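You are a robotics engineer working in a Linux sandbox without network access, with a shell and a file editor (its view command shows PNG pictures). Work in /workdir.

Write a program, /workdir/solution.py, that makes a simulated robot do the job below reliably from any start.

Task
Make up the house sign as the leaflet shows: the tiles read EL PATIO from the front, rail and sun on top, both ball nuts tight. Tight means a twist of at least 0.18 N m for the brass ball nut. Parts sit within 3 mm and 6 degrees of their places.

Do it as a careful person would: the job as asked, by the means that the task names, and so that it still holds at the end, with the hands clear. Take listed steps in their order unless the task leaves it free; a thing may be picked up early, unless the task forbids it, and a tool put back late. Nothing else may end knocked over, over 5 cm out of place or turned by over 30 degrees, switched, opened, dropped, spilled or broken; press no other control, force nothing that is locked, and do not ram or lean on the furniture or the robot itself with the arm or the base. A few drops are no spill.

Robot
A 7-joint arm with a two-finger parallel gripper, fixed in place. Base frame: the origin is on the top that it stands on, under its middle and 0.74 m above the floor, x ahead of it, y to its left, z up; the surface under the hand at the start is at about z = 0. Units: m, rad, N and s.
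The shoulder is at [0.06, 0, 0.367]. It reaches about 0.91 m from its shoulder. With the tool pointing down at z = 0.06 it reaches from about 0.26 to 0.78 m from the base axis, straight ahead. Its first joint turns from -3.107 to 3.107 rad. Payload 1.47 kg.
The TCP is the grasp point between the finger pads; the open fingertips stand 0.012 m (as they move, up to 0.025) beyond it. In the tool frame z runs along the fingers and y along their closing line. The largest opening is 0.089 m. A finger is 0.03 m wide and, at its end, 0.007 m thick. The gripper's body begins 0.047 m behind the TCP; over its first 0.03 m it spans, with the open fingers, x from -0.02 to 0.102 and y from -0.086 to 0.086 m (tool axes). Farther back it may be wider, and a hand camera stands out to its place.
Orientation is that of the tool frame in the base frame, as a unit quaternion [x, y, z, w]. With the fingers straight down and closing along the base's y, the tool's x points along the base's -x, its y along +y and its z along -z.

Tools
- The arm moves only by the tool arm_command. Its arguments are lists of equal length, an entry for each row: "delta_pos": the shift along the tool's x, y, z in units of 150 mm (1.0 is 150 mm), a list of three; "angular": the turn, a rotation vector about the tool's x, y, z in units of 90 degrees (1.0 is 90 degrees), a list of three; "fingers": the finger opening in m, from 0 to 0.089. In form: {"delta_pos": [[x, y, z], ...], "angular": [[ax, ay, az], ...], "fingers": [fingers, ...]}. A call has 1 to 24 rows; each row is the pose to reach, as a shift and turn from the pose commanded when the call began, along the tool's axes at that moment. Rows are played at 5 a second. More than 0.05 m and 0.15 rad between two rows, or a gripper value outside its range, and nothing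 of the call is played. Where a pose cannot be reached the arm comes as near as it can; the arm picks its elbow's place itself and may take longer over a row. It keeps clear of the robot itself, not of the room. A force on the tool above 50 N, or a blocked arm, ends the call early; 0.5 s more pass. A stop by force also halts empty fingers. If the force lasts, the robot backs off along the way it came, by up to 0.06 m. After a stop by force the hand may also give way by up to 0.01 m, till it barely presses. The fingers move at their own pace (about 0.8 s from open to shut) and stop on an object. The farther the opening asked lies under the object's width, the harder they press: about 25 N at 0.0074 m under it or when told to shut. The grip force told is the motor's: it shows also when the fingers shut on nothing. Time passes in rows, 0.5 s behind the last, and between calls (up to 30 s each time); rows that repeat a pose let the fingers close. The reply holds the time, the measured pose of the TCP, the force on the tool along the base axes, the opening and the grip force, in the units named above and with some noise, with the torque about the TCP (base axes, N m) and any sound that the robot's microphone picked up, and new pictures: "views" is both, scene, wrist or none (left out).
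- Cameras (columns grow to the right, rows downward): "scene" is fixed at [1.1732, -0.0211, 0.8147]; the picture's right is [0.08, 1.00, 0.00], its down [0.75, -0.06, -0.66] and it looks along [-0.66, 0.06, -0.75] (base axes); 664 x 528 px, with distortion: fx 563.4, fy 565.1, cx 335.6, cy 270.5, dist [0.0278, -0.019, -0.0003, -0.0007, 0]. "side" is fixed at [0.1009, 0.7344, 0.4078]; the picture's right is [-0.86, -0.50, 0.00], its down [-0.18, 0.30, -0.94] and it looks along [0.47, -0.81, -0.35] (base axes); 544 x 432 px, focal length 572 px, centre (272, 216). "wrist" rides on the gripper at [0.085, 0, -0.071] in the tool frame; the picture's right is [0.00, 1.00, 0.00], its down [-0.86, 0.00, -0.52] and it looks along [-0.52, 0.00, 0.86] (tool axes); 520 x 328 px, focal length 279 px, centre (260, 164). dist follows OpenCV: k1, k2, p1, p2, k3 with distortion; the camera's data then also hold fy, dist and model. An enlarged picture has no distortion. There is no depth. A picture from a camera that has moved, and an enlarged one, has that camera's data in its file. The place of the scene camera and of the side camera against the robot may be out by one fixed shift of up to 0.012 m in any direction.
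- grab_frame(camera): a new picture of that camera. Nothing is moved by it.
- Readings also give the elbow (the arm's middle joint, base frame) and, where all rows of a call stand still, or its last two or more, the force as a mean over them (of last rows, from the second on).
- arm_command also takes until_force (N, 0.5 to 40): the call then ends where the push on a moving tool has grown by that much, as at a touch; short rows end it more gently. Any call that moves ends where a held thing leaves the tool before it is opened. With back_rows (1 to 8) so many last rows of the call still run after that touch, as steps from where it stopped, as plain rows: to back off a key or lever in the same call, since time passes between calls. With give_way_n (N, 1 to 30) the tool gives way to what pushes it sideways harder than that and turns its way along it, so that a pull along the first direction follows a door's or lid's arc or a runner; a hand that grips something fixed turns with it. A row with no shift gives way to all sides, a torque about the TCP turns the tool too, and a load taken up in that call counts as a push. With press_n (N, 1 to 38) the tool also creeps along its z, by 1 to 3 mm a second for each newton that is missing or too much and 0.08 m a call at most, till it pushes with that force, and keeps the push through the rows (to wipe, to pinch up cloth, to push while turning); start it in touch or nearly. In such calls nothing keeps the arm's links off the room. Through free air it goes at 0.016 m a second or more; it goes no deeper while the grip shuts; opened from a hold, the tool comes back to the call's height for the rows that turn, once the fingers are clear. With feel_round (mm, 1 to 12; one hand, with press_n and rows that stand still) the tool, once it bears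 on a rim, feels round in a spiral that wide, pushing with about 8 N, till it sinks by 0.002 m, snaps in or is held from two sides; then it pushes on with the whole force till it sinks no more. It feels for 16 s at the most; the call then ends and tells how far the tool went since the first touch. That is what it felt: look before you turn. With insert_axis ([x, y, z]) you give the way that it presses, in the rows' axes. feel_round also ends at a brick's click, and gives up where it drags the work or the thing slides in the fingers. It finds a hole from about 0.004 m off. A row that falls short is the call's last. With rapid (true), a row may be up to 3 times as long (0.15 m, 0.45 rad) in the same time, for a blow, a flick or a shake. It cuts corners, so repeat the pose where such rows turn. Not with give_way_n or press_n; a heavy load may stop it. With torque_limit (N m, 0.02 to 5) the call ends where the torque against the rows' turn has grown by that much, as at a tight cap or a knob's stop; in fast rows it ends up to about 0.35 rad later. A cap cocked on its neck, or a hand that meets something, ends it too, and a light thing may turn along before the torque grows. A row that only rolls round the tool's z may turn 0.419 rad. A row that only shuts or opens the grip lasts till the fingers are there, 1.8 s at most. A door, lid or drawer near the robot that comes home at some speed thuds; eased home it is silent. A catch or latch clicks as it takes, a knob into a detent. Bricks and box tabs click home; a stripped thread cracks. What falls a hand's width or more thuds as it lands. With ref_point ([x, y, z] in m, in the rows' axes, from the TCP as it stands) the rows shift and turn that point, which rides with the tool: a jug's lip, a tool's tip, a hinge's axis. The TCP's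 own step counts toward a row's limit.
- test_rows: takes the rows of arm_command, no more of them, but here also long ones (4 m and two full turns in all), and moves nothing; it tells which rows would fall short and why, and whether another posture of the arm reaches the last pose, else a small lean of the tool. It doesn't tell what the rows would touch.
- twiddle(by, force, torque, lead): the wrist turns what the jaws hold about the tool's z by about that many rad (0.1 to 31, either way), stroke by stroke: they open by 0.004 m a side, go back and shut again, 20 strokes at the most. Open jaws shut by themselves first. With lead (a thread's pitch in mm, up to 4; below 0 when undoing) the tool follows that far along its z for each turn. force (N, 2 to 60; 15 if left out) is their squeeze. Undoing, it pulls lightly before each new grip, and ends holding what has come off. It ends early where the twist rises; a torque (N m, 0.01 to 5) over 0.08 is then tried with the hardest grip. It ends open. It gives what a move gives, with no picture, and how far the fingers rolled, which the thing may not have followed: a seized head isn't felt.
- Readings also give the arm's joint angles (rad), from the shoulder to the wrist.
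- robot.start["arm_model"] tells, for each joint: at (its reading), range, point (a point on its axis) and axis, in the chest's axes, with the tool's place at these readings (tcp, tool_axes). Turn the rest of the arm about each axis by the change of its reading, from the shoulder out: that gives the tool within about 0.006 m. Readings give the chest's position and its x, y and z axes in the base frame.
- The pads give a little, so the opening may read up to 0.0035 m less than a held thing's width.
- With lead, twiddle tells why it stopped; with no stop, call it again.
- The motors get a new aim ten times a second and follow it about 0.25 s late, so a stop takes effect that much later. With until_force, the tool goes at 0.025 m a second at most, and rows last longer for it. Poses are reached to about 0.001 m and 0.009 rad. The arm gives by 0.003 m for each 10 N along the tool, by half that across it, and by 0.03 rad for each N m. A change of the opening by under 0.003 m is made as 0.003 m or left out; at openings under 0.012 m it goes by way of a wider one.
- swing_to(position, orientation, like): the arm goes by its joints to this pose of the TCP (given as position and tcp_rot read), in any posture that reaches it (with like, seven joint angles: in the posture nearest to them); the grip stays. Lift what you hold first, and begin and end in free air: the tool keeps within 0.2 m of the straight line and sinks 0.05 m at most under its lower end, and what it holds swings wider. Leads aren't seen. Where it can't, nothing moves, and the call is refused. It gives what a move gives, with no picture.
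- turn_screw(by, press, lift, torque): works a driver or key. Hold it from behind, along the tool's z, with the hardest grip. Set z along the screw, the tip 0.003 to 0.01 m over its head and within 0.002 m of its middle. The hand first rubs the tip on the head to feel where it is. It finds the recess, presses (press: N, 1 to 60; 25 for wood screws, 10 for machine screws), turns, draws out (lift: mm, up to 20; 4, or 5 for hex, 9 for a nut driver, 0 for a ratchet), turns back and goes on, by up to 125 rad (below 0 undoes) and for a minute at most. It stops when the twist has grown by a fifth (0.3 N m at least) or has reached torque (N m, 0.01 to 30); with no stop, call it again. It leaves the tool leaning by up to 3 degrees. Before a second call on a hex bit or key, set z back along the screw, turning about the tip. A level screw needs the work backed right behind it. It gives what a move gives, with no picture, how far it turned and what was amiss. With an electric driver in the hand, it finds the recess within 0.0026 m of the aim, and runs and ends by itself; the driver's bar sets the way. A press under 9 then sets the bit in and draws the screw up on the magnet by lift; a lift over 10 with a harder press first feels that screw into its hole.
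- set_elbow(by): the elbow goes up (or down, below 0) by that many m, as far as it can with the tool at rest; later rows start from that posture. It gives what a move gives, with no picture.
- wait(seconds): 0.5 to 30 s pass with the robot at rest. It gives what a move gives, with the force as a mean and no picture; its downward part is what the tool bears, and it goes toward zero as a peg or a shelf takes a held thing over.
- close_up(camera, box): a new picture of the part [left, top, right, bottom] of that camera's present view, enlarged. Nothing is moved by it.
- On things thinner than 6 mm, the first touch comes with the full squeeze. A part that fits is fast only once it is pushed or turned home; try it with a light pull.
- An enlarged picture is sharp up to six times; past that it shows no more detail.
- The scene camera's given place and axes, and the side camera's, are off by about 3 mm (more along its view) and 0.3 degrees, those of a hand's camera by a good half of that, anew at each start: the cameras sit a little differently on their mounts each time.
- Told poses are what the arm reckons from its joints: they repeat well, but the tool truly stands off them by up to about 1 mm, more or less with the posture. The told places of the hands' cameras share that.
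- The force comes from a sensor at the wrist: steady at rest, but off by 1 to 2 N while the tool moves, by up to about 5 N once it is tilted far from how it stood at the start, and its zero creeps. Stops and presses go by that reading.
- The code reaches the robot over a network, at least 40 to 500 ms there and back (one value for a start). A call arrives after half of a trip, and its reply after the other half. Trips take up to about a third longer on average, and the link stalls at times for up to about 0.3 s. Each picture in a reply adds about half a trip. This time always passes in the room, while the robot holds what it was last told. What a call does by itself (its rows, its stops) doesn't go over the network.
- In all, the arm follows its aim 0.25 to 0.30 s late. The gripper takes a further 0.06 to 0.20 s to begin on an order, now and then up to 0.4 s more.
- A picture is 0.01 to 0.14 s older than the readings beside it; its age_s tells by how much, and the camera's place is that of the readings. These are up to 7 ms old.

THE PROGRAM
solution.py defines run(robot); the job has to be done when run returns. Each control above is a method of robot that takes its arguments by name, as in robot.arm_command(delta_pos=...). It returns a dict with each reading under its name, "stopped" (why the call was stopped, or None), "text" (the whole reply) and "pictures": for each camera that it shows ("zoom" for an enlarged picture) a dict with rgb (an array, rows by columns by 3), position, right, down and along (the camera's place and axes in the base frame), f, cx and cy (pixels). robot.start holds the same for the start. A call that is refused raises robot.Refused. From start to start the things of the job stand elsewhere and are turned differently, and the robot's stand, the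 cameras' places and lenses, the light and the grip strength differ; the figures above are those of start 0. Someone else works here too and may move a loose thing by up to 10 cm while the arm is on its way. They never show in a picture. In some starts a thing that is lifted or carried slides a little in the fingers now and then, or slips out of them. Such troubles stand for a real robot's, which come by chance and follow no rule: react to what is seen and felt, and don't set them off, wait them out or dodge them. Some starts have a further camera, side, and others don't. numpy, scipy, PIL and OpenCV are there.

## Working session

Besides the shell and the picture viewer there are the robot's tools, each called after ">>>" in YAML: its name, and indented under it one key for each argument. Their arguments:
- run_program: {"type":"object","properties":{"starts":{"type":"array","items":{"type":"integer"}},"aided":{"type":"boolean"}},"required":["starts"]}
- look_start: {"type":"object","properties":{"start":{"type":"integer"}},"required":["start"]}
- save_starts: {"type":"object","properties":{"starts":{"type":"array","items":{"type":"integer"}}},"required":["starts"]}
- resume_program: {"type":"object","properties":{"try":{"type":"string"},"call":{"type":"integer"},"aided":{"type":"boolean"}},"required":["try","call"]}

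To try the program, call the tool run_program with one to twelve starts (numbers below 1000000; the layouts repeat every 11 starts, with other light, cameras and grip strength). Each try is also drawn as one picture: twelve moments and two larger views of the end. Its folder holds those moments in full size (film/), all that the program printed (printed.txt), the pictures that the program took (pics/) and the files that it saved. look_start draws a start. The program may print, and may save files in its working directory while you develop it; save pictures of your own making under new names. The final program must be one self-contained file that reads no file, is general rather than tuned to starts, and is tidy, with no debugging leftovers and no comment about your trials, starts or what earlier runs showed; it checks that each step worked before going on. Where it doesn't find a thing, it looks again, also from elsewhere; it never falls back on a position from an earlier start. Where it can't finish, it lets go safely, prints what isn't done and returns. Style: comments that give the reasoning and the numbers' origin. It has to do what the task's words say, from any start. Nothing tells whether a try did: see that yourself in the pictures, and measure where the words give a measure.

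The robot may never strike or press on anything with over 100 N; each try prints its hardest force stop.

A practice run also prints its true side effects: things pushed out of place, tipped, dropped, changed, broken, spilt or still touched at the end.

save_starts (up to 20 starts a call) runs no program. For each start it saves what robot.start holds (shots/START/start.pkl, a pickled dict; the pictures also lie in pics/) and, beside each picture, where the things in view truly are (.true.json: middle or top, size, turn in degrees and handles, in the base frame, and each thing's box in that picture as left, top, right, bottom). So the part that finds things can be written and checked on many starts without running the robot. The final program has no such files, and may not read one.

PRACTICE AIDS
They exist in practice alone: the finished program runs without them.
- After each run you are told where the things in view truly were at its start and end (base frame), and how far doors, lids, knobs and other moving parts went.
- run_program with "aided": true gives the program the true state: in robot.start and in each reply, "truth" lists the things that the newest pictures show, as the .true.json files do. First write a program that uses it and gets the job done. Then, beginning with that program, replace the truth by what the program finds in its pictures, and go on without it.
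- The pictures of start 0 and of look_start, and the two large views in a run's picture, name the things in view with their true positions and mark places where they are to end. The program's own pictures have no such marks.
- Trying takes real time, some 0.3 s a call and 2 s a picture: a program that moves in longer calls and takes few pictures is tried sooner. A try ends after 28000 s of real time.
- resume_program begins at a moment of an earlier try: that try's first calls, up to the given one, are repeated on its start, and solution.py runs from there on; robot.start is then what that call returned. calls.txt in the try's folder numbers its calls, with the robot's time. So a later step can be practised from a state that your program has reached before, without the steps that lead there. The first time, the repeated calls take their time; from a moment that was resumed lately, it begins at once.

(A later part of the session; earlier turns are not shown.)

```bash
cd /workdir && wc -l src/*.py && cat src/a_head.py src/b_shapes.py
```

```text
   95 src/a_head.py
  179 src/b_shapes.py
   21 src/b_shapes0.py
   89 src/c_search.py
  228 src/c_vision.py
  149 src/d_arm.py
   37 src/e_reading.py
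  293 src/f_bench.py
  405 src/g_job.py
   73 src/z_dev.py
 1569 total
"""Make up the house sign: ten tiles, the top rail, two ball nuts and the sun.

The hand camera finds every part by fitting the outline of a simple solid model to
its pictures. Each part is looked at again just before it is gripped, measured once
more in the fingers, and set down by touch. Lengths are in m, angles in rad.
"""
from collections import namedtuple
from functools import lru_cache
from itertools import chain, islice, product

import cv2
import numpy as np
from scipy.optimize import linear_sum_assignment
from scipy.spatial.transform import Rotation

UP = np.array([0.0, 0.0, 1.0])
DEG = np.pi / 180


class Trouble(Exception):
    """A step did not work; the text says which."""


class Mishap(Trouble):
    """A part was missed, lost or would not go in, and may be tried again."""


# --------------------------------------------------------------------------------------
# Poses, as 4 x 4 matrices
# --------------------------------------------------------------------------------------

def shift(x=0.0, y=0.0, z=0.0):
    pose = np.eye(4)
    pose[:3, 3] = x, y, z
    return pose


def turn(x=0.0, y=0.0, z=0.0):
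    """The turn by a rotation vector."""
    pose = np.eye(4)
    pose[:3, :3] = cv2.Rodrigues(np.array([x, y, z], float))[0]
    return pose


def inverse(pose):
    back = np.eye(4)
    back[:3, :3] = pose[:3, :3].T
    back[:3, 3] = -pose[:3, :3].T @ pose[:3, 3]
    return back


def carry(pose, points):
    return np.asarray(points, float) @ pose[:3, :3].T + pose[:3, 3]


def rotation_vector(pose):
    return Rotation.from_matrix(pose[:3, :3]).as_rotvec()


def heading(pose):
    return np.arctan2(pose[1, 0], pose[0, 0])


def wrapped(angle):
    return (angle + np.pi) % (2 * np.pi) - np.pi


def on_table(x, y, yaw=0.0):
    return shift(x, y) @ turn(z=yaw)


HALF_TURN = turn(z=np.pi)


def raised(pose, height):
    return shift(z=height) @ pose


def pointing_down(yaw, lean=0.0):
    """The tool with its x (the camera's side) toward yaw; a lean swings the fingers that way."""
    return turn(z=yaw) @ turn(x=np.pi) @ turn(y=lean)


def between(first, last, share):
    pose = first @ turn(*share * rotation_vector(inverse(first) @ last))
    pose[:3, 3] = first[:3, 3] + share * (last[:3, 3] - first[:3, 3])
    return pose


def gap(first, last):
    """Distance and angle between two poses."""
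    step = inverse(first) @ last
    return np.linalg.norm(step[:3, 3]), np.linalg.norm(rotation_vector(step))


# --------------------------------------------------------------------------------------
# Shapes. A solid is the convex hull of its vertices; a shape is a list of solids about the
# middle of the thing's underside, x along the lettering and y toward the back.
# The sizes were measured on enlarged pictures of the parts.
# --------------------------------------------------------------------------------------

def box(x, y, z):
    """Corners of a box; each argument is a range, or half a width about zero."""
    ranges = [(-side, side) if np.isscalar(side) else sorted(side) for side in (x, y, z)]
    return np.array(np.meshgrid(*ranges, indexing="ij"), float).reshape(3, -1).T


def about(middle, half):
    return middle - half, middle + half


def cylinder(radius, z, x=0.0):
    angles = np.arange(32) * np.pi / 16
    return np.array([[x + radius * np.cos(a), radius * np.sin(a), height]
                     for height in z for a in angles])


def ball(radius, z):
    heights = np.linspace(-1, 1, 500)
    angles = np.arange(500) * 2.39996          # the golden angle spreads the points evenly
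    rings = np.sqrt(1 - heights ** 2)
    return radius * np.column_stack([rings * np.cos(angles), rings * np.sin(angles), heights]) + z * UP


def placed(pose, solids):
    return [carry(pose, solid) for solid in solids]


TILE_WIDTH, TILE_THICKNESS, TILE_HEIGHT = 0.035, 0.008, 0.075
TILE = [box(TILE_WIDTH / 2, TILE_THICKNESS / 2, (0, TILE_HEIGHT))]
TILE_TOP = [box(TILE_WIDTH / 2, TILE_THICKNESS / 2, about(TILE_HEIGHT, 0))]

POSTS = (-0.204, 0.204)
POST_TOP, STUD_TOP = 0.089, 0.122
POCKET_DEPTH = 0.014       # of the frame's pockets, the stands' slots and the sun's socket alike
POCKETS = [shift((place - 4.5) * 0.0382, 0, 0.022) for place in range(10)]
FRAME = [box(0.2118, 0.0096, (0.012, 0.022)), box(0.195, 0.0096, (0.022, 0.036))]
FRAME += [box(about(x, 0.0137), 0.0447, (0, 0.012)) for x in (-0.150, 0.150)]
FRAME += [box(about(x, 0.0068), 0.0068, (0.022, POST_TOP)) for x in POSTS]
FRAME += [cylinder(0.0028, (POST_TOP, 0.105), x) for x in POSTS]
SCREW_HEADS = [cylinder(0.004, (0.0125, 0.013), x) + [0, y, 0] for x in (-0.150, 0.150) for y in (-0.032, 0.032)]
THREADS = [cylinder(0.003, (0.105, STUD_TOP), x) for x in POSTS]

SLOTS = [shift(x, -0.045, 0.012) for x in (-0.05, 0, 0.05)]
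SLOTS += [shift(x, 0.045, 0.012) for x in (-0.025, 0.025)]
TILE_STAND = [box(0.0776, 0.0626, (0, 0.012)), box(0.074, about(-0.045, 0.0096), (0.012, 0.026)),
              box(0.049, about(0.045, 0.0096), (0.012, 0.026))]

RAIL_WIDTH, RAIL_HEIGHT = 0.022, 0.018
SOCKET = shift(z=RAIL_HEIGHT)
RAIL = [box(0.194, RAIL_WIDTH / 2, (0, RAIL_HEIGHT)), box(0.0145, 0.0076, (RAIL_HEIGHT, 0.032))]
RAIL += [cylinder(RAIL_WIDTH / 2, (0, RAIL_HEIGHT), x) for x in POSTS]
RAIL_LYING = shift(z=RAIL_WIDTH / 2) @ turn(x=np.pi / 2) @ shift(z=-RAIL_HEIGHT / 2)

BALL_RADIUS, BALL_MIDDLE = 0.014, 0.029
NUT = [ball(BALL_RADIUS, BALL_MIDDLE), cylinder(0.0108, (0, 0.016))]
NUT_AS_SEEN = [ball(0.0133, BALL_MIDDLE), NUT[1]]      # the ball's rim mirrors the table
NUT_LYING = shift(z=BALL_RADIUS) @ turn(y=83 * DEG) @ shift(z=-BALL_MIDDLE)      # on ball and collar

SUN_THICKNESS, SUN_MIDDLE = 0.006, 0.036
SUN_SLOT = shift(z=0.012)
SUN_STAND = [box(0.0294, 0.0248, (0, 0.012)), box(0.0166, 0.0096, (0.012, 0.026))]
SUN_RAY = np.vstack([box(0.0035, 0.0022, (0.014, 0.014)), box(0.001, 0.0022, (0.027, 0.027))])
SUN = [box(0.010, SUN_THICKNESS / 2, (0, 0.024)),
       carry(shift(z=SUN_MIDDLE) @ turn(x=np.pi / 2), cylinder(0.015, about(0, SUN_THICKNESS / 2)))]
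SUN += [carry(shift(z=SUN_MIDDLE) @ turn(y=step * 30 * DEG), SUN_RAY) for step in range(-4, 5)]

# The leaflet is a board that leans back on a prop; for clearance it is taken as stairs.
LEAFLET_FOOT, LEAFLET_TOP, LEAFLET_HEIGHT = -0.0965, 0.057, 0.265
LEAFLET_BOARD = [np.vstack([box(0.21, about(LEAFLET_FOOT, 0.001), (0, 0)),
                            box(0.21, about(LEAFLET_TOP, 0.001), (LEAFLET_HEIGHT, LEAFLET_HEIGHT))])]
LEAFLET = [box(0.215, (LEAFLET_FOOT + (LEAFLET_TOP - LEAFLET_FOOT) * step / 12, 0.1),
               (0, LEAFLET_HEIGHT * (step + 1) / 12)) for step in range(12)]

# The robot's own plinth, its foot, its column and the mast beside it, in the base frame.
PLINTH = [box((-0.16, 0.148), (-0.13, 0.21), (0.068, 0.10)), box(0.11, 0.11, (0, 0.07)),
          box(about(0.06, 0.062), 0.062, (0.10, 0.42)), box((-0.10, 0.02), (0.10, 0.20), (0.10, 0.9))]

FULLY_OPEN = 0.089


def finger_tip(opening):
    """How far the tips stand beyond the TCP: they swing on 55 mm links, from 12 to 25 mm."""
    return np.sqrt(0.055 ** 2 - (opening / 2 - 0.009) ** 2) - 0.030


def finger_shape(opening):
    """Pads, their backings, knuckles and links, in the tool frame."""
    half, tip = opening / 2, finger_tip(opening)
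    parts = [box(0.015, (half, half + 0.0068), (tip - 0.040, tip)),
             box(0.0078, (half + 0.0068, half + 0.0132), (tip - 0.040, tip - 0.007)),
             box(0.014, (half + 0.003, half + 0.022), (tip - 0.055, tip - 0.036)),
             box(0.014, (0.008, min(half + 0.05, 0.086)), (-0.075, tip - 0.054))]
    return parts + [part * [1, -1, 1] for part in parts]


# The gripper's body in three widths, the box on its back, the camera and its bracket.
HAND = [box(0.026, 0.053, (-0.085, -0.047)), box(0.034, 0.053, (-0.125, -0.085)),
        box(0.041, 0.058, (-0.19, -0.125)), box((-0.06, -0.03), 0.018, (-0.125, -0.075)),
        box((0.068, 0.108), 0.017, (-0.10, -0.056)), box((0.035, 0.08), 0.008, (-0.13, -0.085))]

AMPLE = 0.03       # wider gaps than this are not told apart


def spheres(shape, largest=0.012):
    """Rows of x, y, z and radius: spheres that fill the boxes round the solids, and their corners."""
    rows = []
    for solid in shape:
        low, high = solid.min(axis=0), solid.max(axis=0)
        rows.append(np.column_stack([box(*zip(low, high)), np.zeros(8)]))
        radius = min(largest, (high - low).min() / 2)
        counts = np.ceil((high - low - 2 * radius) / (1.3 * radius) - 1e-6).astype(int) + 1
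        lines = map(np.linspace, low + radius, high - radius, counts)
        rows.append(np.array(np.meshgrid(*lines, radius)).reshape(4, -1).T)
    return np.vstack(rows)


@lru_cache(maxsize=None)
def finger_spheres(opening):
    return spheres(finger_shape(opening))


class Thing:
    """Something on the table. One that sits in a holder, or in the hand, follows that holder."""

    def __init__(self, name, shape, place, holder=None):
        self.name, self.shape, self.spheres = name, shape, spheres(shape)
        self.seat(holder, place)
        low, high = (np.array([end(solid, axis=0) for solid in shape]) for end in (np.min, np.max))
        self.middles, self.halves = (low + high) / 2, (high - low) / 2
        self.bounds = low.min(axis=0), high.max(axis=0)

    def seat(self, holder, place):
        self.holder, self.place = holder, place

    @property
    def pose(self):
        return self.holder.pose @ self.place if self.holder else self.place

    @property
    def position(self):
        return self.pose[:3, 3]

    @property
    def middle(self):
        return carry(self.pose, np.mean(self.bounds, axis=0))

    @property
    def upright(self):
        return self.pose[2, 2] > 0.7

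    @property
    def solids(self):
        return placed(self.pose, self.shape)

    def clearance(self, balls):
        """The least gap between spheres and the boxes round the solids, up to AMPLE."""
        local, reach = carry(inverse(self.pose), balls[:, :3]), balls[:, 3:] + AMPLE
        near = np.all((local > self.bounds[0] - reach) & (local < self.bounds[1] + reach), axis=1)
        beyond = np.abs(local[near, None] - self.middles) - self.halves
        gaps = np.linalg.norm(np.maximum(beyond, 0), axis=2) + np.minimum(beyond.max(axis=2), 0)
        return np.min(gaps - balls[near, 3:], initial=AMPLE)


def solids_of(things):
    return [solid for thing in things for solid in thing.solids]


def clearance(balls, things):
    return min(thing.clearance(balls) for thing in things)


def moved_spheres(pose, balls):
    return np.column_stack([carry(pose, balls[:, :3]), balls[:, 3]])
```

```bash
cd /workdir && cat src/g_job.py
```

```text
# --------------------------------------------------------------------------------------
# Grips
# --------------------------------------------------------------------------------------

# The tool's pose on the part, the part's width there, and the opening for coming and going.
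Grip = namedtuple("Grip", "pose width opening")
HOVER = 0.11           # lifts a tile's foot from its slot over the other tiles, even after a slide


def pinch(height, yaw, lean, width, play, spot=0.012, aside=0.0):
    """The grip that puts a spot of the pads on the part's upright axis, at that height.

    The spot lies so far behind the fingertips, and so far aside toward the camera.
    """
    pose = shift(z=height) @ pointing_down(yaw * DEG, lean * DEG) @ shift(-aside, 0, spot - finger_tip(width))
    return Grip(pose, width, width + 2 * play)


def leans(largest, step=5):
    """Least first; leaning toward the camera's side keeps the part in view and the camera high."""
    return sorted(range(-largest, largest + 1, step), key=lambda lean: max(lean, -3 * lean))


# Grips are listed best first: deep, so that a slide does not end in a fall, and upright.
# A tile is taken by its faces, which leaves room for its neighbours. At the edge of reach
# the hand leans far along the row, and has to grip higher to pass over the next tile.
FACE_GRIPS = [pinch(TILE_HEIGHT - depth, yaw, lean, TILE_THICKNESS, 0.009)
              for depth, most in ((0.028, 10), (0.020, 20), (0.012, 55), (0.006, 55), (0.001, 55))
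              for lean in leans(most) for yaw in (180, 0)]
EDGE_GRIPS = [pinch(TILE_HEIGHT - depth, yaw, lean, TILE_WIDTH, 0.006)
              for depth in (0.024, 0.012) for lean in leans(45) for yaw in (90, -90)]
RAIL_GRIPS = [pinch(0.016, yaw, 0, RAIL_WIDTH, 0.010) for yaw in (180, 0)]
SUN_GRIPS = [pinch(height, yaw, lean, SUN_THICKNESS, 0.009)
             for lean in leans(40, 10) for height in (0.032, 0.038) for yaw in (180, 0)]
NUT_GRIPS = [pinch(BALL_MIDDLE, yaw, lean, 2 * BALL_RADIUS, 0.007, spot)
             for lean in leans(60, 10) for spot in (0.022, 0.016, 0.010) for yaw in range(0, 360, 15)]
TURNING_GRIPS = [pinch(BALL_MIDDLE, yaw, 0, 2 * BALL_RADIUS, 0.007, 0.016) for yaw in range(0, 360, 15)]

# A part that lies on its side is pinched along the axis that it fell about, with a corner of
# the pads and at a slant, so that the hand clears the table before and after standing it up.
# For the rail that is on the ends of the sun's socket. A nut that has rolled against
# something is first taken away by its ends.
LYING_RAIL_GRIPS = [pinch(0.025, yaw, lean, 0.029, 0.006, -0.0004, -0.0088) for lean in (65, 60) for yaw in (90, -90)]
LYING_NUT_GRIPS = [pinch(BALL_MIDDLE, yaw, lean, 2 * BALL_RADIUS, play, 0.009, 0.008 * np.sign(lean))
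                   for play in (0.007, 0.004) for lean in (60, 50, 70, -40) for yaw in (180, 0)]
LYING_NUT_GRIPS += [grip._replace(pose=inverse(NUT_LYING) @ shift(-0.0075) @ grip.pose) for grip in (
    pinch(0.012, yaw, lean, 0.043, 0.005, 0.009, -0.008 * np.sign(lean)) for lean in leans(40, 20) for yaw in (90, -90))]


def grips_for(part):
    if not part.upright:
        return LYING_NUT_GRIPS if part.name == "nut" else LYING_RAIL_GRIPS
    return {"rail": RAIL_GRIPS, "nut": NUT_GRIPS, "sun": SUN_GRIPS}.get(part.name, FACE_GRIPS + EDGE_GRIPS)


def backed_off(part, tool, distance):
    """Nuts are come at along the fingers, so also under an overhang; the rest from above."""
    return tool @ shift(z=-distance) if part.name == "nut" else raised(tool, distance)


# --------------------------------------------------------------------------------------
# The job
# --------------------------------------------------------------------------------------

# The leaflet's steps 2 to 4, pocket by pocket from the reader's left.
TILE_STEPS = [["lemon", "E", "L", "flower"], ["P", "A", "T"], ["I", "O", "lemon"]]

NUT_LEAD_IN = 0.008        # so far a nut drops over its stud before the thread takes
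THREAD_TURNS = 6           # of 1 mm each; a nut that stops before half of them is jammed
# In N m, with a margin over the 0.18 asked for; less of one if the pads slip on the ball.
TORQUES = [0.25] * 5 + [0.22] * 2 + [0.2] * 2

# Offsets in mm along and across the pads, tried in turn when a part meets the rim; the
# chamfers catch about 2 mm. They reach farthest along the pads, where a part can swing.
OFFSETS = [(0, 0), (3, 0), (-3, 0), (0, 2), (0, -2), (6, 0), (-6, 0), (3, 2), (-3, -2), (3, -2), (-3, 2),
           (9, 0), (-9, 0)]
RIM = 0.0065           # from the middle of a slot, socket or hole to the flat beside it
HOME = 0.003           # a part this near to its seat has arrived


class Seat(namedtuple("Seat", "holder place depth")):
    """Where a part goes: what holds it (None for the table), its place there, how deep it slides in."""

    @property
    def pose(self):
        return self.holder.pose @ self.place if self.holder else self.place


class Job:
    def __init__(self, robot):
        self.hand = Hand(robot)
        self.bench = Bench(self.hand)
        self.to_do = [motif + " tile" for motif in chain(*TILE_STEPS)] + ["rail", "nut", "nut", "sun"]

    # Planning

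    def suits(self, part, grip, pose, margin):
        """Whether the hand can come to the part at that pose with that grip, and leave again."""
        joints = None
        for distance, opening, needed in [(0, grip.width, 0.001)] + [
                (distance, grip.opening, margin) for distance in (0, 0.015, 0.04, HOVER)]:
            tool = backed_off(part, pose @ grip.pose, distance)
            joints = self.hand.arm.solve(tool, joints)
            if joints is None or self.bench.room(tool, joints, opening, part) < needed:
                return False
        return True

    def plan(self, part, seats, grips=None):
        """The best grip that suits the part both where it is and in one of the seats, with that seat."""
        for margin, grip in product((0.004, 0.0012) if part.upright else (0.0012,), grips or grips_for(part)):
            if self.suits(part, grip, part.pose, margin):
                for seat in seats:
                    if self.suits(part, grip, seat.pose, margin):
                        return grip, seat
        return None

    def free_slots(self, tile):
        """The empty slots of the stands from which the tile could be taken by its faces."""
        return [Seat(stand, slot @ way, POCKET_DEPTH)
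                for stand in self.bench.named("tile stand") for slot in SLOTS
                if all(gap(other.place, slot)[0] > 0.01 for other in self.bench.held_by(stand))
                and any(self.suits(tile, grip, stand.pose @ slot, 0.004) for grip in FACE_GRIPS[:50])
                for way in (np.eye(4), HALF_TURN)]

    def free_ground(self, part):
        """Open places on the table near a fallen part, to stand it on or, failing that, to lay it."""
        frame, = self.bench.named("frame")
        here = on_table(*part.middle[:2], heading(part.pose))
        farthest = max(gap(here, frame.pose)[0], 0.25)      # farther out the table may end
        steps = sorted(product(np.arange(-4, 5) * 0.04, repeat=2), key=np.linalg.norm)
        places = (shift(*step) @ here @ turn(z=yaw * DEG) for step in steps for yaw in (0, 180, 60, -60, 120, -120))
        places = list(islice((place for place in places if gap(place, frame.pose)[0] <= farthest and clearance(
            moved_spheres(place, part.spheres), self.bench.besides(part)) >= AMPLE), 60))
        rests = [np.eye(4)] + [NUT_LYING] * (part.name == "nut")
        return [Seat(None, place @ rest, 0.0) for rest in rests for place in places]

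    def make_room(self, part, seats):
        """Where no grip suits, move the tile to another slot, or else its neighbours; returns a plan."""
        for _ in range(4 if part.shape is TILE else 0):
            near = [tile for tile in self.bench.held_by(part.holder) if gap(tile.pose, part.pose)[0] < 0.06]
            for tile in sorted(near, key=lambda tile: tile is not part):
                slots = [slot for slot in self.free_slots(tile) if gap(slot.pose, part.pose)[0] > 0.06]
                if self.plan(tile, slots):
                    log("park", tile.name)  # dev
                    self.bring(tile, slots)
                    break
            plan = self.plan(part, seats)
            if plan:
                return plan
        raise Trouble(f"there is no way to grip the {part.name}")

    # Moving one part

    def bring(self, part, seats):
        """Take the part to one of the seats, going after it if it is moved or slips away."""
        bench, needed = self.bench, 0.7
        for _ in range(10):
            goals = seats if part.upright else self.free_ground(part)
            grip, seat = self.plan(part, goals) or self.make_room(part, goals)
            log("grip", part.name, rotation_vector(grip.pose), grip.pose[:3, 3], grip.width, seat.pose[:3, 3])  # dev
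            before = part.pose
            if not self.look_closely(part, grip, needed):
                bench.find_again(part.holder or part)
                needed = 0.5
            elif gap(before, part.pose)[0] < 0.005:      # or else the plan is stale
                try:
                    self.transfer(part, grip, seat)
                    if goals is seats:
                        return
                except Mishap as mishap:
                    print(f"The {part.name} is tried again: {mishap}.")
                if part.holder is None:
                    bench.find_again(part)
        raise Trouble(f"the {part.name} could not be brought to its place")

    def look_closely(self, part, grip, needed):
        """Measure the part just before it is gripped; returns whether it was where expected."""
        bench, base = self.bench, part.holder or part
        self.hand.set_fingers(FULLY_OPEN)
        if part.name != "rail":
            bench.travel(backed_off(part, part.pose @ grip.pose, HOVER))
        for view in islice(bench.views_of(base), 2):
            if bench.refine(base, [view], 0.008, needed):
                if part.shape is not TILE:
                    return True
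                pose, agreement = bench.measure(part, view, 0.003)      # it has some play in its slot
                if agreement >= needed:
                    part.place = inverse(base.pose) @ pose
                    return True
        return False

    def transfer(self, part, grip, seat):
        """Grip the part and set it in the seat. If that fails, the hand still ends empty and raised."""
        origin = Seat(part.holder, part.place, POCKET_DEPTH if part.holder else 0.0)
        self.take(part, grip)
        try:
            self.lift(part)
            self.put(part, grip, seat)
        except (Trouble, self.hand.robot.Refused):
            self.put_back(part, grip, origin)
            raise
        self.let_go(part, grip, seat)
        if seat.holder:
            self.inspect(part)

    def take(self, part, grip):
        hand, tool = self.hand, part.pose @ grip.pose
        hand.set_fingers(grip.opening)
        self.bench.travel(backed_off(part, tool, HOVER))
        hand.move(tool, 0.01, until_force=6)
        slack = inverse(hand.pose) @ tool
        if np.linalg.norm(slack[:3, 3]) < 0.003:
            hand.set_fingers(0.0)
        if abs(hand.opening - grip.width) > 0.004:
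            self.let_go(part, grip, Seat(part.holder, part.place, 0.0))
            raise Mishap("the fingers missed it")
        # Closing centres the part between the pads; along them it stays where it stood.
        hand.gripped = hand.opening
        part.seat(hand, shift(slack[0, 3], 0, slack[2, 3]) @ turn(y=rotation_vector(slack)[1]) @ inverse(grip.pose))
        keep("shut " + part.name, (hand.look(carry(hand.pose, [0, 0, 0.03]), 1.5), part.place))  # dev

    def lift(self, part):
        """Slowly out of the slot, then up."""
        hand, tool = self.hand, self.hand.aim
        if hand.move(backed_off(part, tool, 0.02), 0.004) or hand.move(backed_off(part, tool, HOVER), 0.02):
            raise Mishap("it did not come free")

    def put(self, part, grip, seat):
        hand, bench = self.hand, self.bench
        bench.travel(raised(seat.pose @ inverse(part.place), HOVER))
        if seat.holder in bench.named("tile stand") and not any(
                bench.refine(seat.holder, [view], 0.008, 0.5) for view in islice(bench.views_of(seat.holder), 2)):
            raise Trouble("a tile stand is no longer where it was")
        keep("held " + part.name, (hand.look(carry(hand.pose, [0, 0, 0.03]), 1.5), part.place))  # dev
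        if part.shape is TILE:      # pass the neighbours on the side that has more room
            tool = max((seat.pose @ shift(x) @ inverse(part.place) for x in (0, -0.0025, 0.0025, -0.006, 0.006)),
                       key=lambda tool: bench.room(raised(tool, 0.04), hand.joints, grip.width))
            bench.travel(raised(tool, HOVER))
            hand.move(raised(tool, seat.depth + 0.012), 0.01, until_force=4)
        if not self.insert(part, seat):
            raise Mishap("it did not go into its place")

    def insert(self, part, seat):
        """Feel the part into its seat; returns whether it got there."""
        hand, goal, slid = self.hand, seat.pose, None
        across = hand.aim[:3, 1]

        def attempt(offset, rise):
            tool = shift(*offset) @ goal @ inverse(part.place)
            height = hand.aim[2, 3] - tool[2, 3]
            height = min(max(height, seat.depth), HOVER - rise) + rise
            hand.move(raised(hand.aim, tool[2, 3] + height - hand.aim[2, 3]), 0.005)
            hand.move(raised(tool, height), 0.005)
            hand.move(raised(tool, min(height, seat.depth + 0.012)), 0.01, until_force=4)
            log("attempt", offset * 1000)  # dev
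            return self.feel_down(part, tool, seat)

        for along, sideways in OFFSETS:
            offset = (along * np.cross(across, UP) + sideways * across) / 1000
            height = attempt(offset, 0.003)
            if slid is None and HOME <= height < seat.depth + LONGEST_SLIDE:
                # It may have slid in the fingers. A touch on the flat of the rim tells how far.
                slid = attempt(offset + RIM * goal[:3, 1], min(height, seat.depth) + 0.003) - seat.depth
                log("slid", slid * 1000)  # dev
                part.place = inverse(hand.pose) @ raised(part.pose, -slid)
                height = attempt(offset, 0.003)
            if height < HOME:
                return True
        return False

    def feel_down(self, part, tool, seat):
        """Lower the part until it stops, and return its height over the seat.

        The push is light until the part is past the chamfer, since a corner on the rim would
        turn it in the fingers. Between pushes the hand gives way to the side force.
        """
        hand, unloaded = self.hand, self.hand.force
        heights = [np.inf, part.position[2] - seat.pose[2, 3]]
        while heights[-2] - heights[-1] > 0.0003 and heights[-1] > HOME / 2:
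            hand.move(raised(tool, -0.006), 0.001, until_force=4 if heights[-1] > seat.depth - 0.002 else 9)
            heights.append(part.position[2] - seat.pose[2, 3])
            log("feel", part.name, (inverse(seat.pose) @ part.pose)[:3, 3] * 1000, hand.force - unloaded)  # dev
            tool = shift(*(hand.force - unloaded)[:2] * 0.0002) @ tool
        return heights[-1]

    def put_back(self, part, grip, origin):
        """Set down, where it came from, whatever is still in the fingers, and let go."""
        hand, tool = self.hand, origin.pose @ grip.pose
        hand.gripped = None
        if hand.opening > 0.002:
            on_its_way_up = backed_off(part, tool, gap(tool, hand.aim)[0])
            if gap(on_its_way_up, hand.aim)[0] > 0.01:
                hand.move(raised(hand.aim, 0.05))
                self.bench.travel(backed_off(part, tool, HOVER))
            hand.move(tool, 0.004, until_force=3)
            if origin.holder and hand.opening > 0.002:
                self.insert(part, origin)
        elif origin.holder is None:
            origin = Seat(None, shift(*(hand.pose - tool)[:2, 3]) @ origin.place, 0.0)     # it fell here
        self.let_go(part, grip, origin)

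    def let_go(self, part, grip, seat):
        hand = self.hand
        hand.set_fingers(grip.opening)
        part.seat(seat.holder, seat.place)
        left = gap(seat.pose @ grip.pose, hand.aim)[0]
        hand.move(backed_off(part, hand.aim, max(HOVER - left, 0)))

    def inspect(self, part):
        """See that the part, now let go, sits in its place."""
        self.hand.set_fingers(FULLY_OPEN)
        for view in self.bench.views_of(part):
            keep("placed " + part.name, (view, part.pose))  # dev
            pose, agreement = self.bench.measure(part, view, 0.005)
            if agreement > 0.4 and gap(pose, part.pose)[0] < 0.003:
                return
        raise Trouble(f"the {part.name} is not seen in its place")

    def tighten(self, nut):
        """Spin the nut down; it is tight once a fresh try meets the torque without turning."""
        hand, seat = self.hand, Seat(nut.holder, nut.place, 0.0)
        plan = self.plan(nut, [seat], TURNING_GRIPS)
        if plan is None:
            raise Trouble("there is no room to turn a nut")
        grip, rolled = plan[0], 0.0
        self.bench.travel(raised(nut.pose @ grip.pose, 0.05))
        hand.set_fingers(grip.opening)
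        hand.move(nut.pose @ grip.pose, 0.01, until_force=6)
        for torque in TORQUES:
            reply = hand.note(hand.robot.twiddle(by=31.0, lead=1.0, torque=torque))
            hand.aim = hand.pose
            log("twiddled", (inverse(nut.pose @ grip.pose) @ hand.pose)[:3, 3] * 1000)  # dev
            rolled += reply["fingers rolled"]
            tight = "torque asked" in (reply["stopped"] or "") and reply["fingers rolled"] < 0.3
            if tight:
                break
        self.let_go(nut, grip, seat._replace(place=shift(seat.place[0, 3], 0, POST_TOP + RAIL_HEIGHT)))
        if not tight or rolled < THREAD_TURNS * np.pi:
            raise Trouble("a nut does not screw down tight")
        self.inspect(nut)

    # The leaflet's steps

    def set_tiles(self, frame):
        pockets = iter(POCKETS)
        for step in TILE_STEPS:
            moves = []
            for motif, pocket in zip(step, pockets):
                # Of two alike the nearer goes first, which frees a slot within easy reach.
                tile = min((tile for tile in self.bench.named(motif + " tile") if tile.holder is not frame),
                           key=lambda tile: np.linalg.norm(tile.position))
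                moves.append((tile, [Seat(frame, pocket, POCKET_DEPTH)]))
            # A tile that can only be taken by its edges goes in before its neighbours, but
            # after the others, whose slots it may need.
            awkward = np.array([self.plan(*move, FACE_GRIPS) is None for move in moves])
            beside = np.convolve(awkward, [1, 0, 1])[1:-1] > 0
            for index in np.argsort(np.where(awkward, 1, 2 * beside), kind="stable"):
                tile, seats = moves[index]
                self.bring(tile, seats)
                self.to_do.remove(tile.name)

    def set_nuts(self, frame):
        for x in POSTS:
            stud = shift(x, 0, STUD_TOP - NUT_LEAD_IN)
            nut = min((nut for nut in self.bench.named("nut") if nut.holder is None),
                      key=lambda nut: gap(nut.pose, frame.pose @ stud)[0])
            self.bring(nut, [Seat(frame, stud @ turn(z=yaw * DEG), NUT_LEAD_IN) for yaw in range(0, 360, 30)])
            self.tighten(nut)
            self.to_do.remove("nut")

    def read_sign(self, frame):
        """Read the finished sign from the front, half by half; this also leaves the hand clear of it."""
        for side in (-1, 1):
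            view = self.bench.look_from_front(carry(frame.pose, [side * 0.095, 0, 0.06]), frame.pose[:3, 1], 0.27)
            keep("final", view)  # dev
            for tile in self.bench.held_by(frame):
                if tile.shape is TILE and tile.place[0, 3] * side > 0:
                    score = likeness(face_of(view, tile), tile.name.split()[0])
                    log("sign", tile.name, score)  # dev
                    if score < 0.4:
                        raise Trouble(f"the {tile.name} cannot be read in its place")

    def make_sign(self):
        bench = self.bench
        bench.survey()
        bench.calibrate()
        bench.read_tiles(list(chain(*TILE_STEPS)))
        (frame,), (rail,), (sun,) = bench.named("frame"), bench.named("rail"), bench.named("sun")
        self.set_tiles(frame)
        self.bring(rail, [Seat(frame, shift(z=POST_TOP) @ way, STUD_TOP - POST_TOP) for way in (np.eye(4), HALF_TURN)])
        self.to_do.remove("rail")
        self.set_nuts(frame)
        self.bring(sun, [Seat(rail, SOCKET @ way, POCKET_DEPTH) for way in (np.eye(4), HALF_TURN)])
        self.to_do.remove("sun")
        self.read_sign(frame)


def run(robot):
    job = Job(robot)
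    try:
        job.make_sign()
        print("The sign is made up.")
    except (Trouble, robot.Refused) as trouble:
        log(_traceback.format_exc())  # dev
        print(f"Stopped: {trouble}. Not done: {', '.join(job.to_do) or 'the last check'}.")
```

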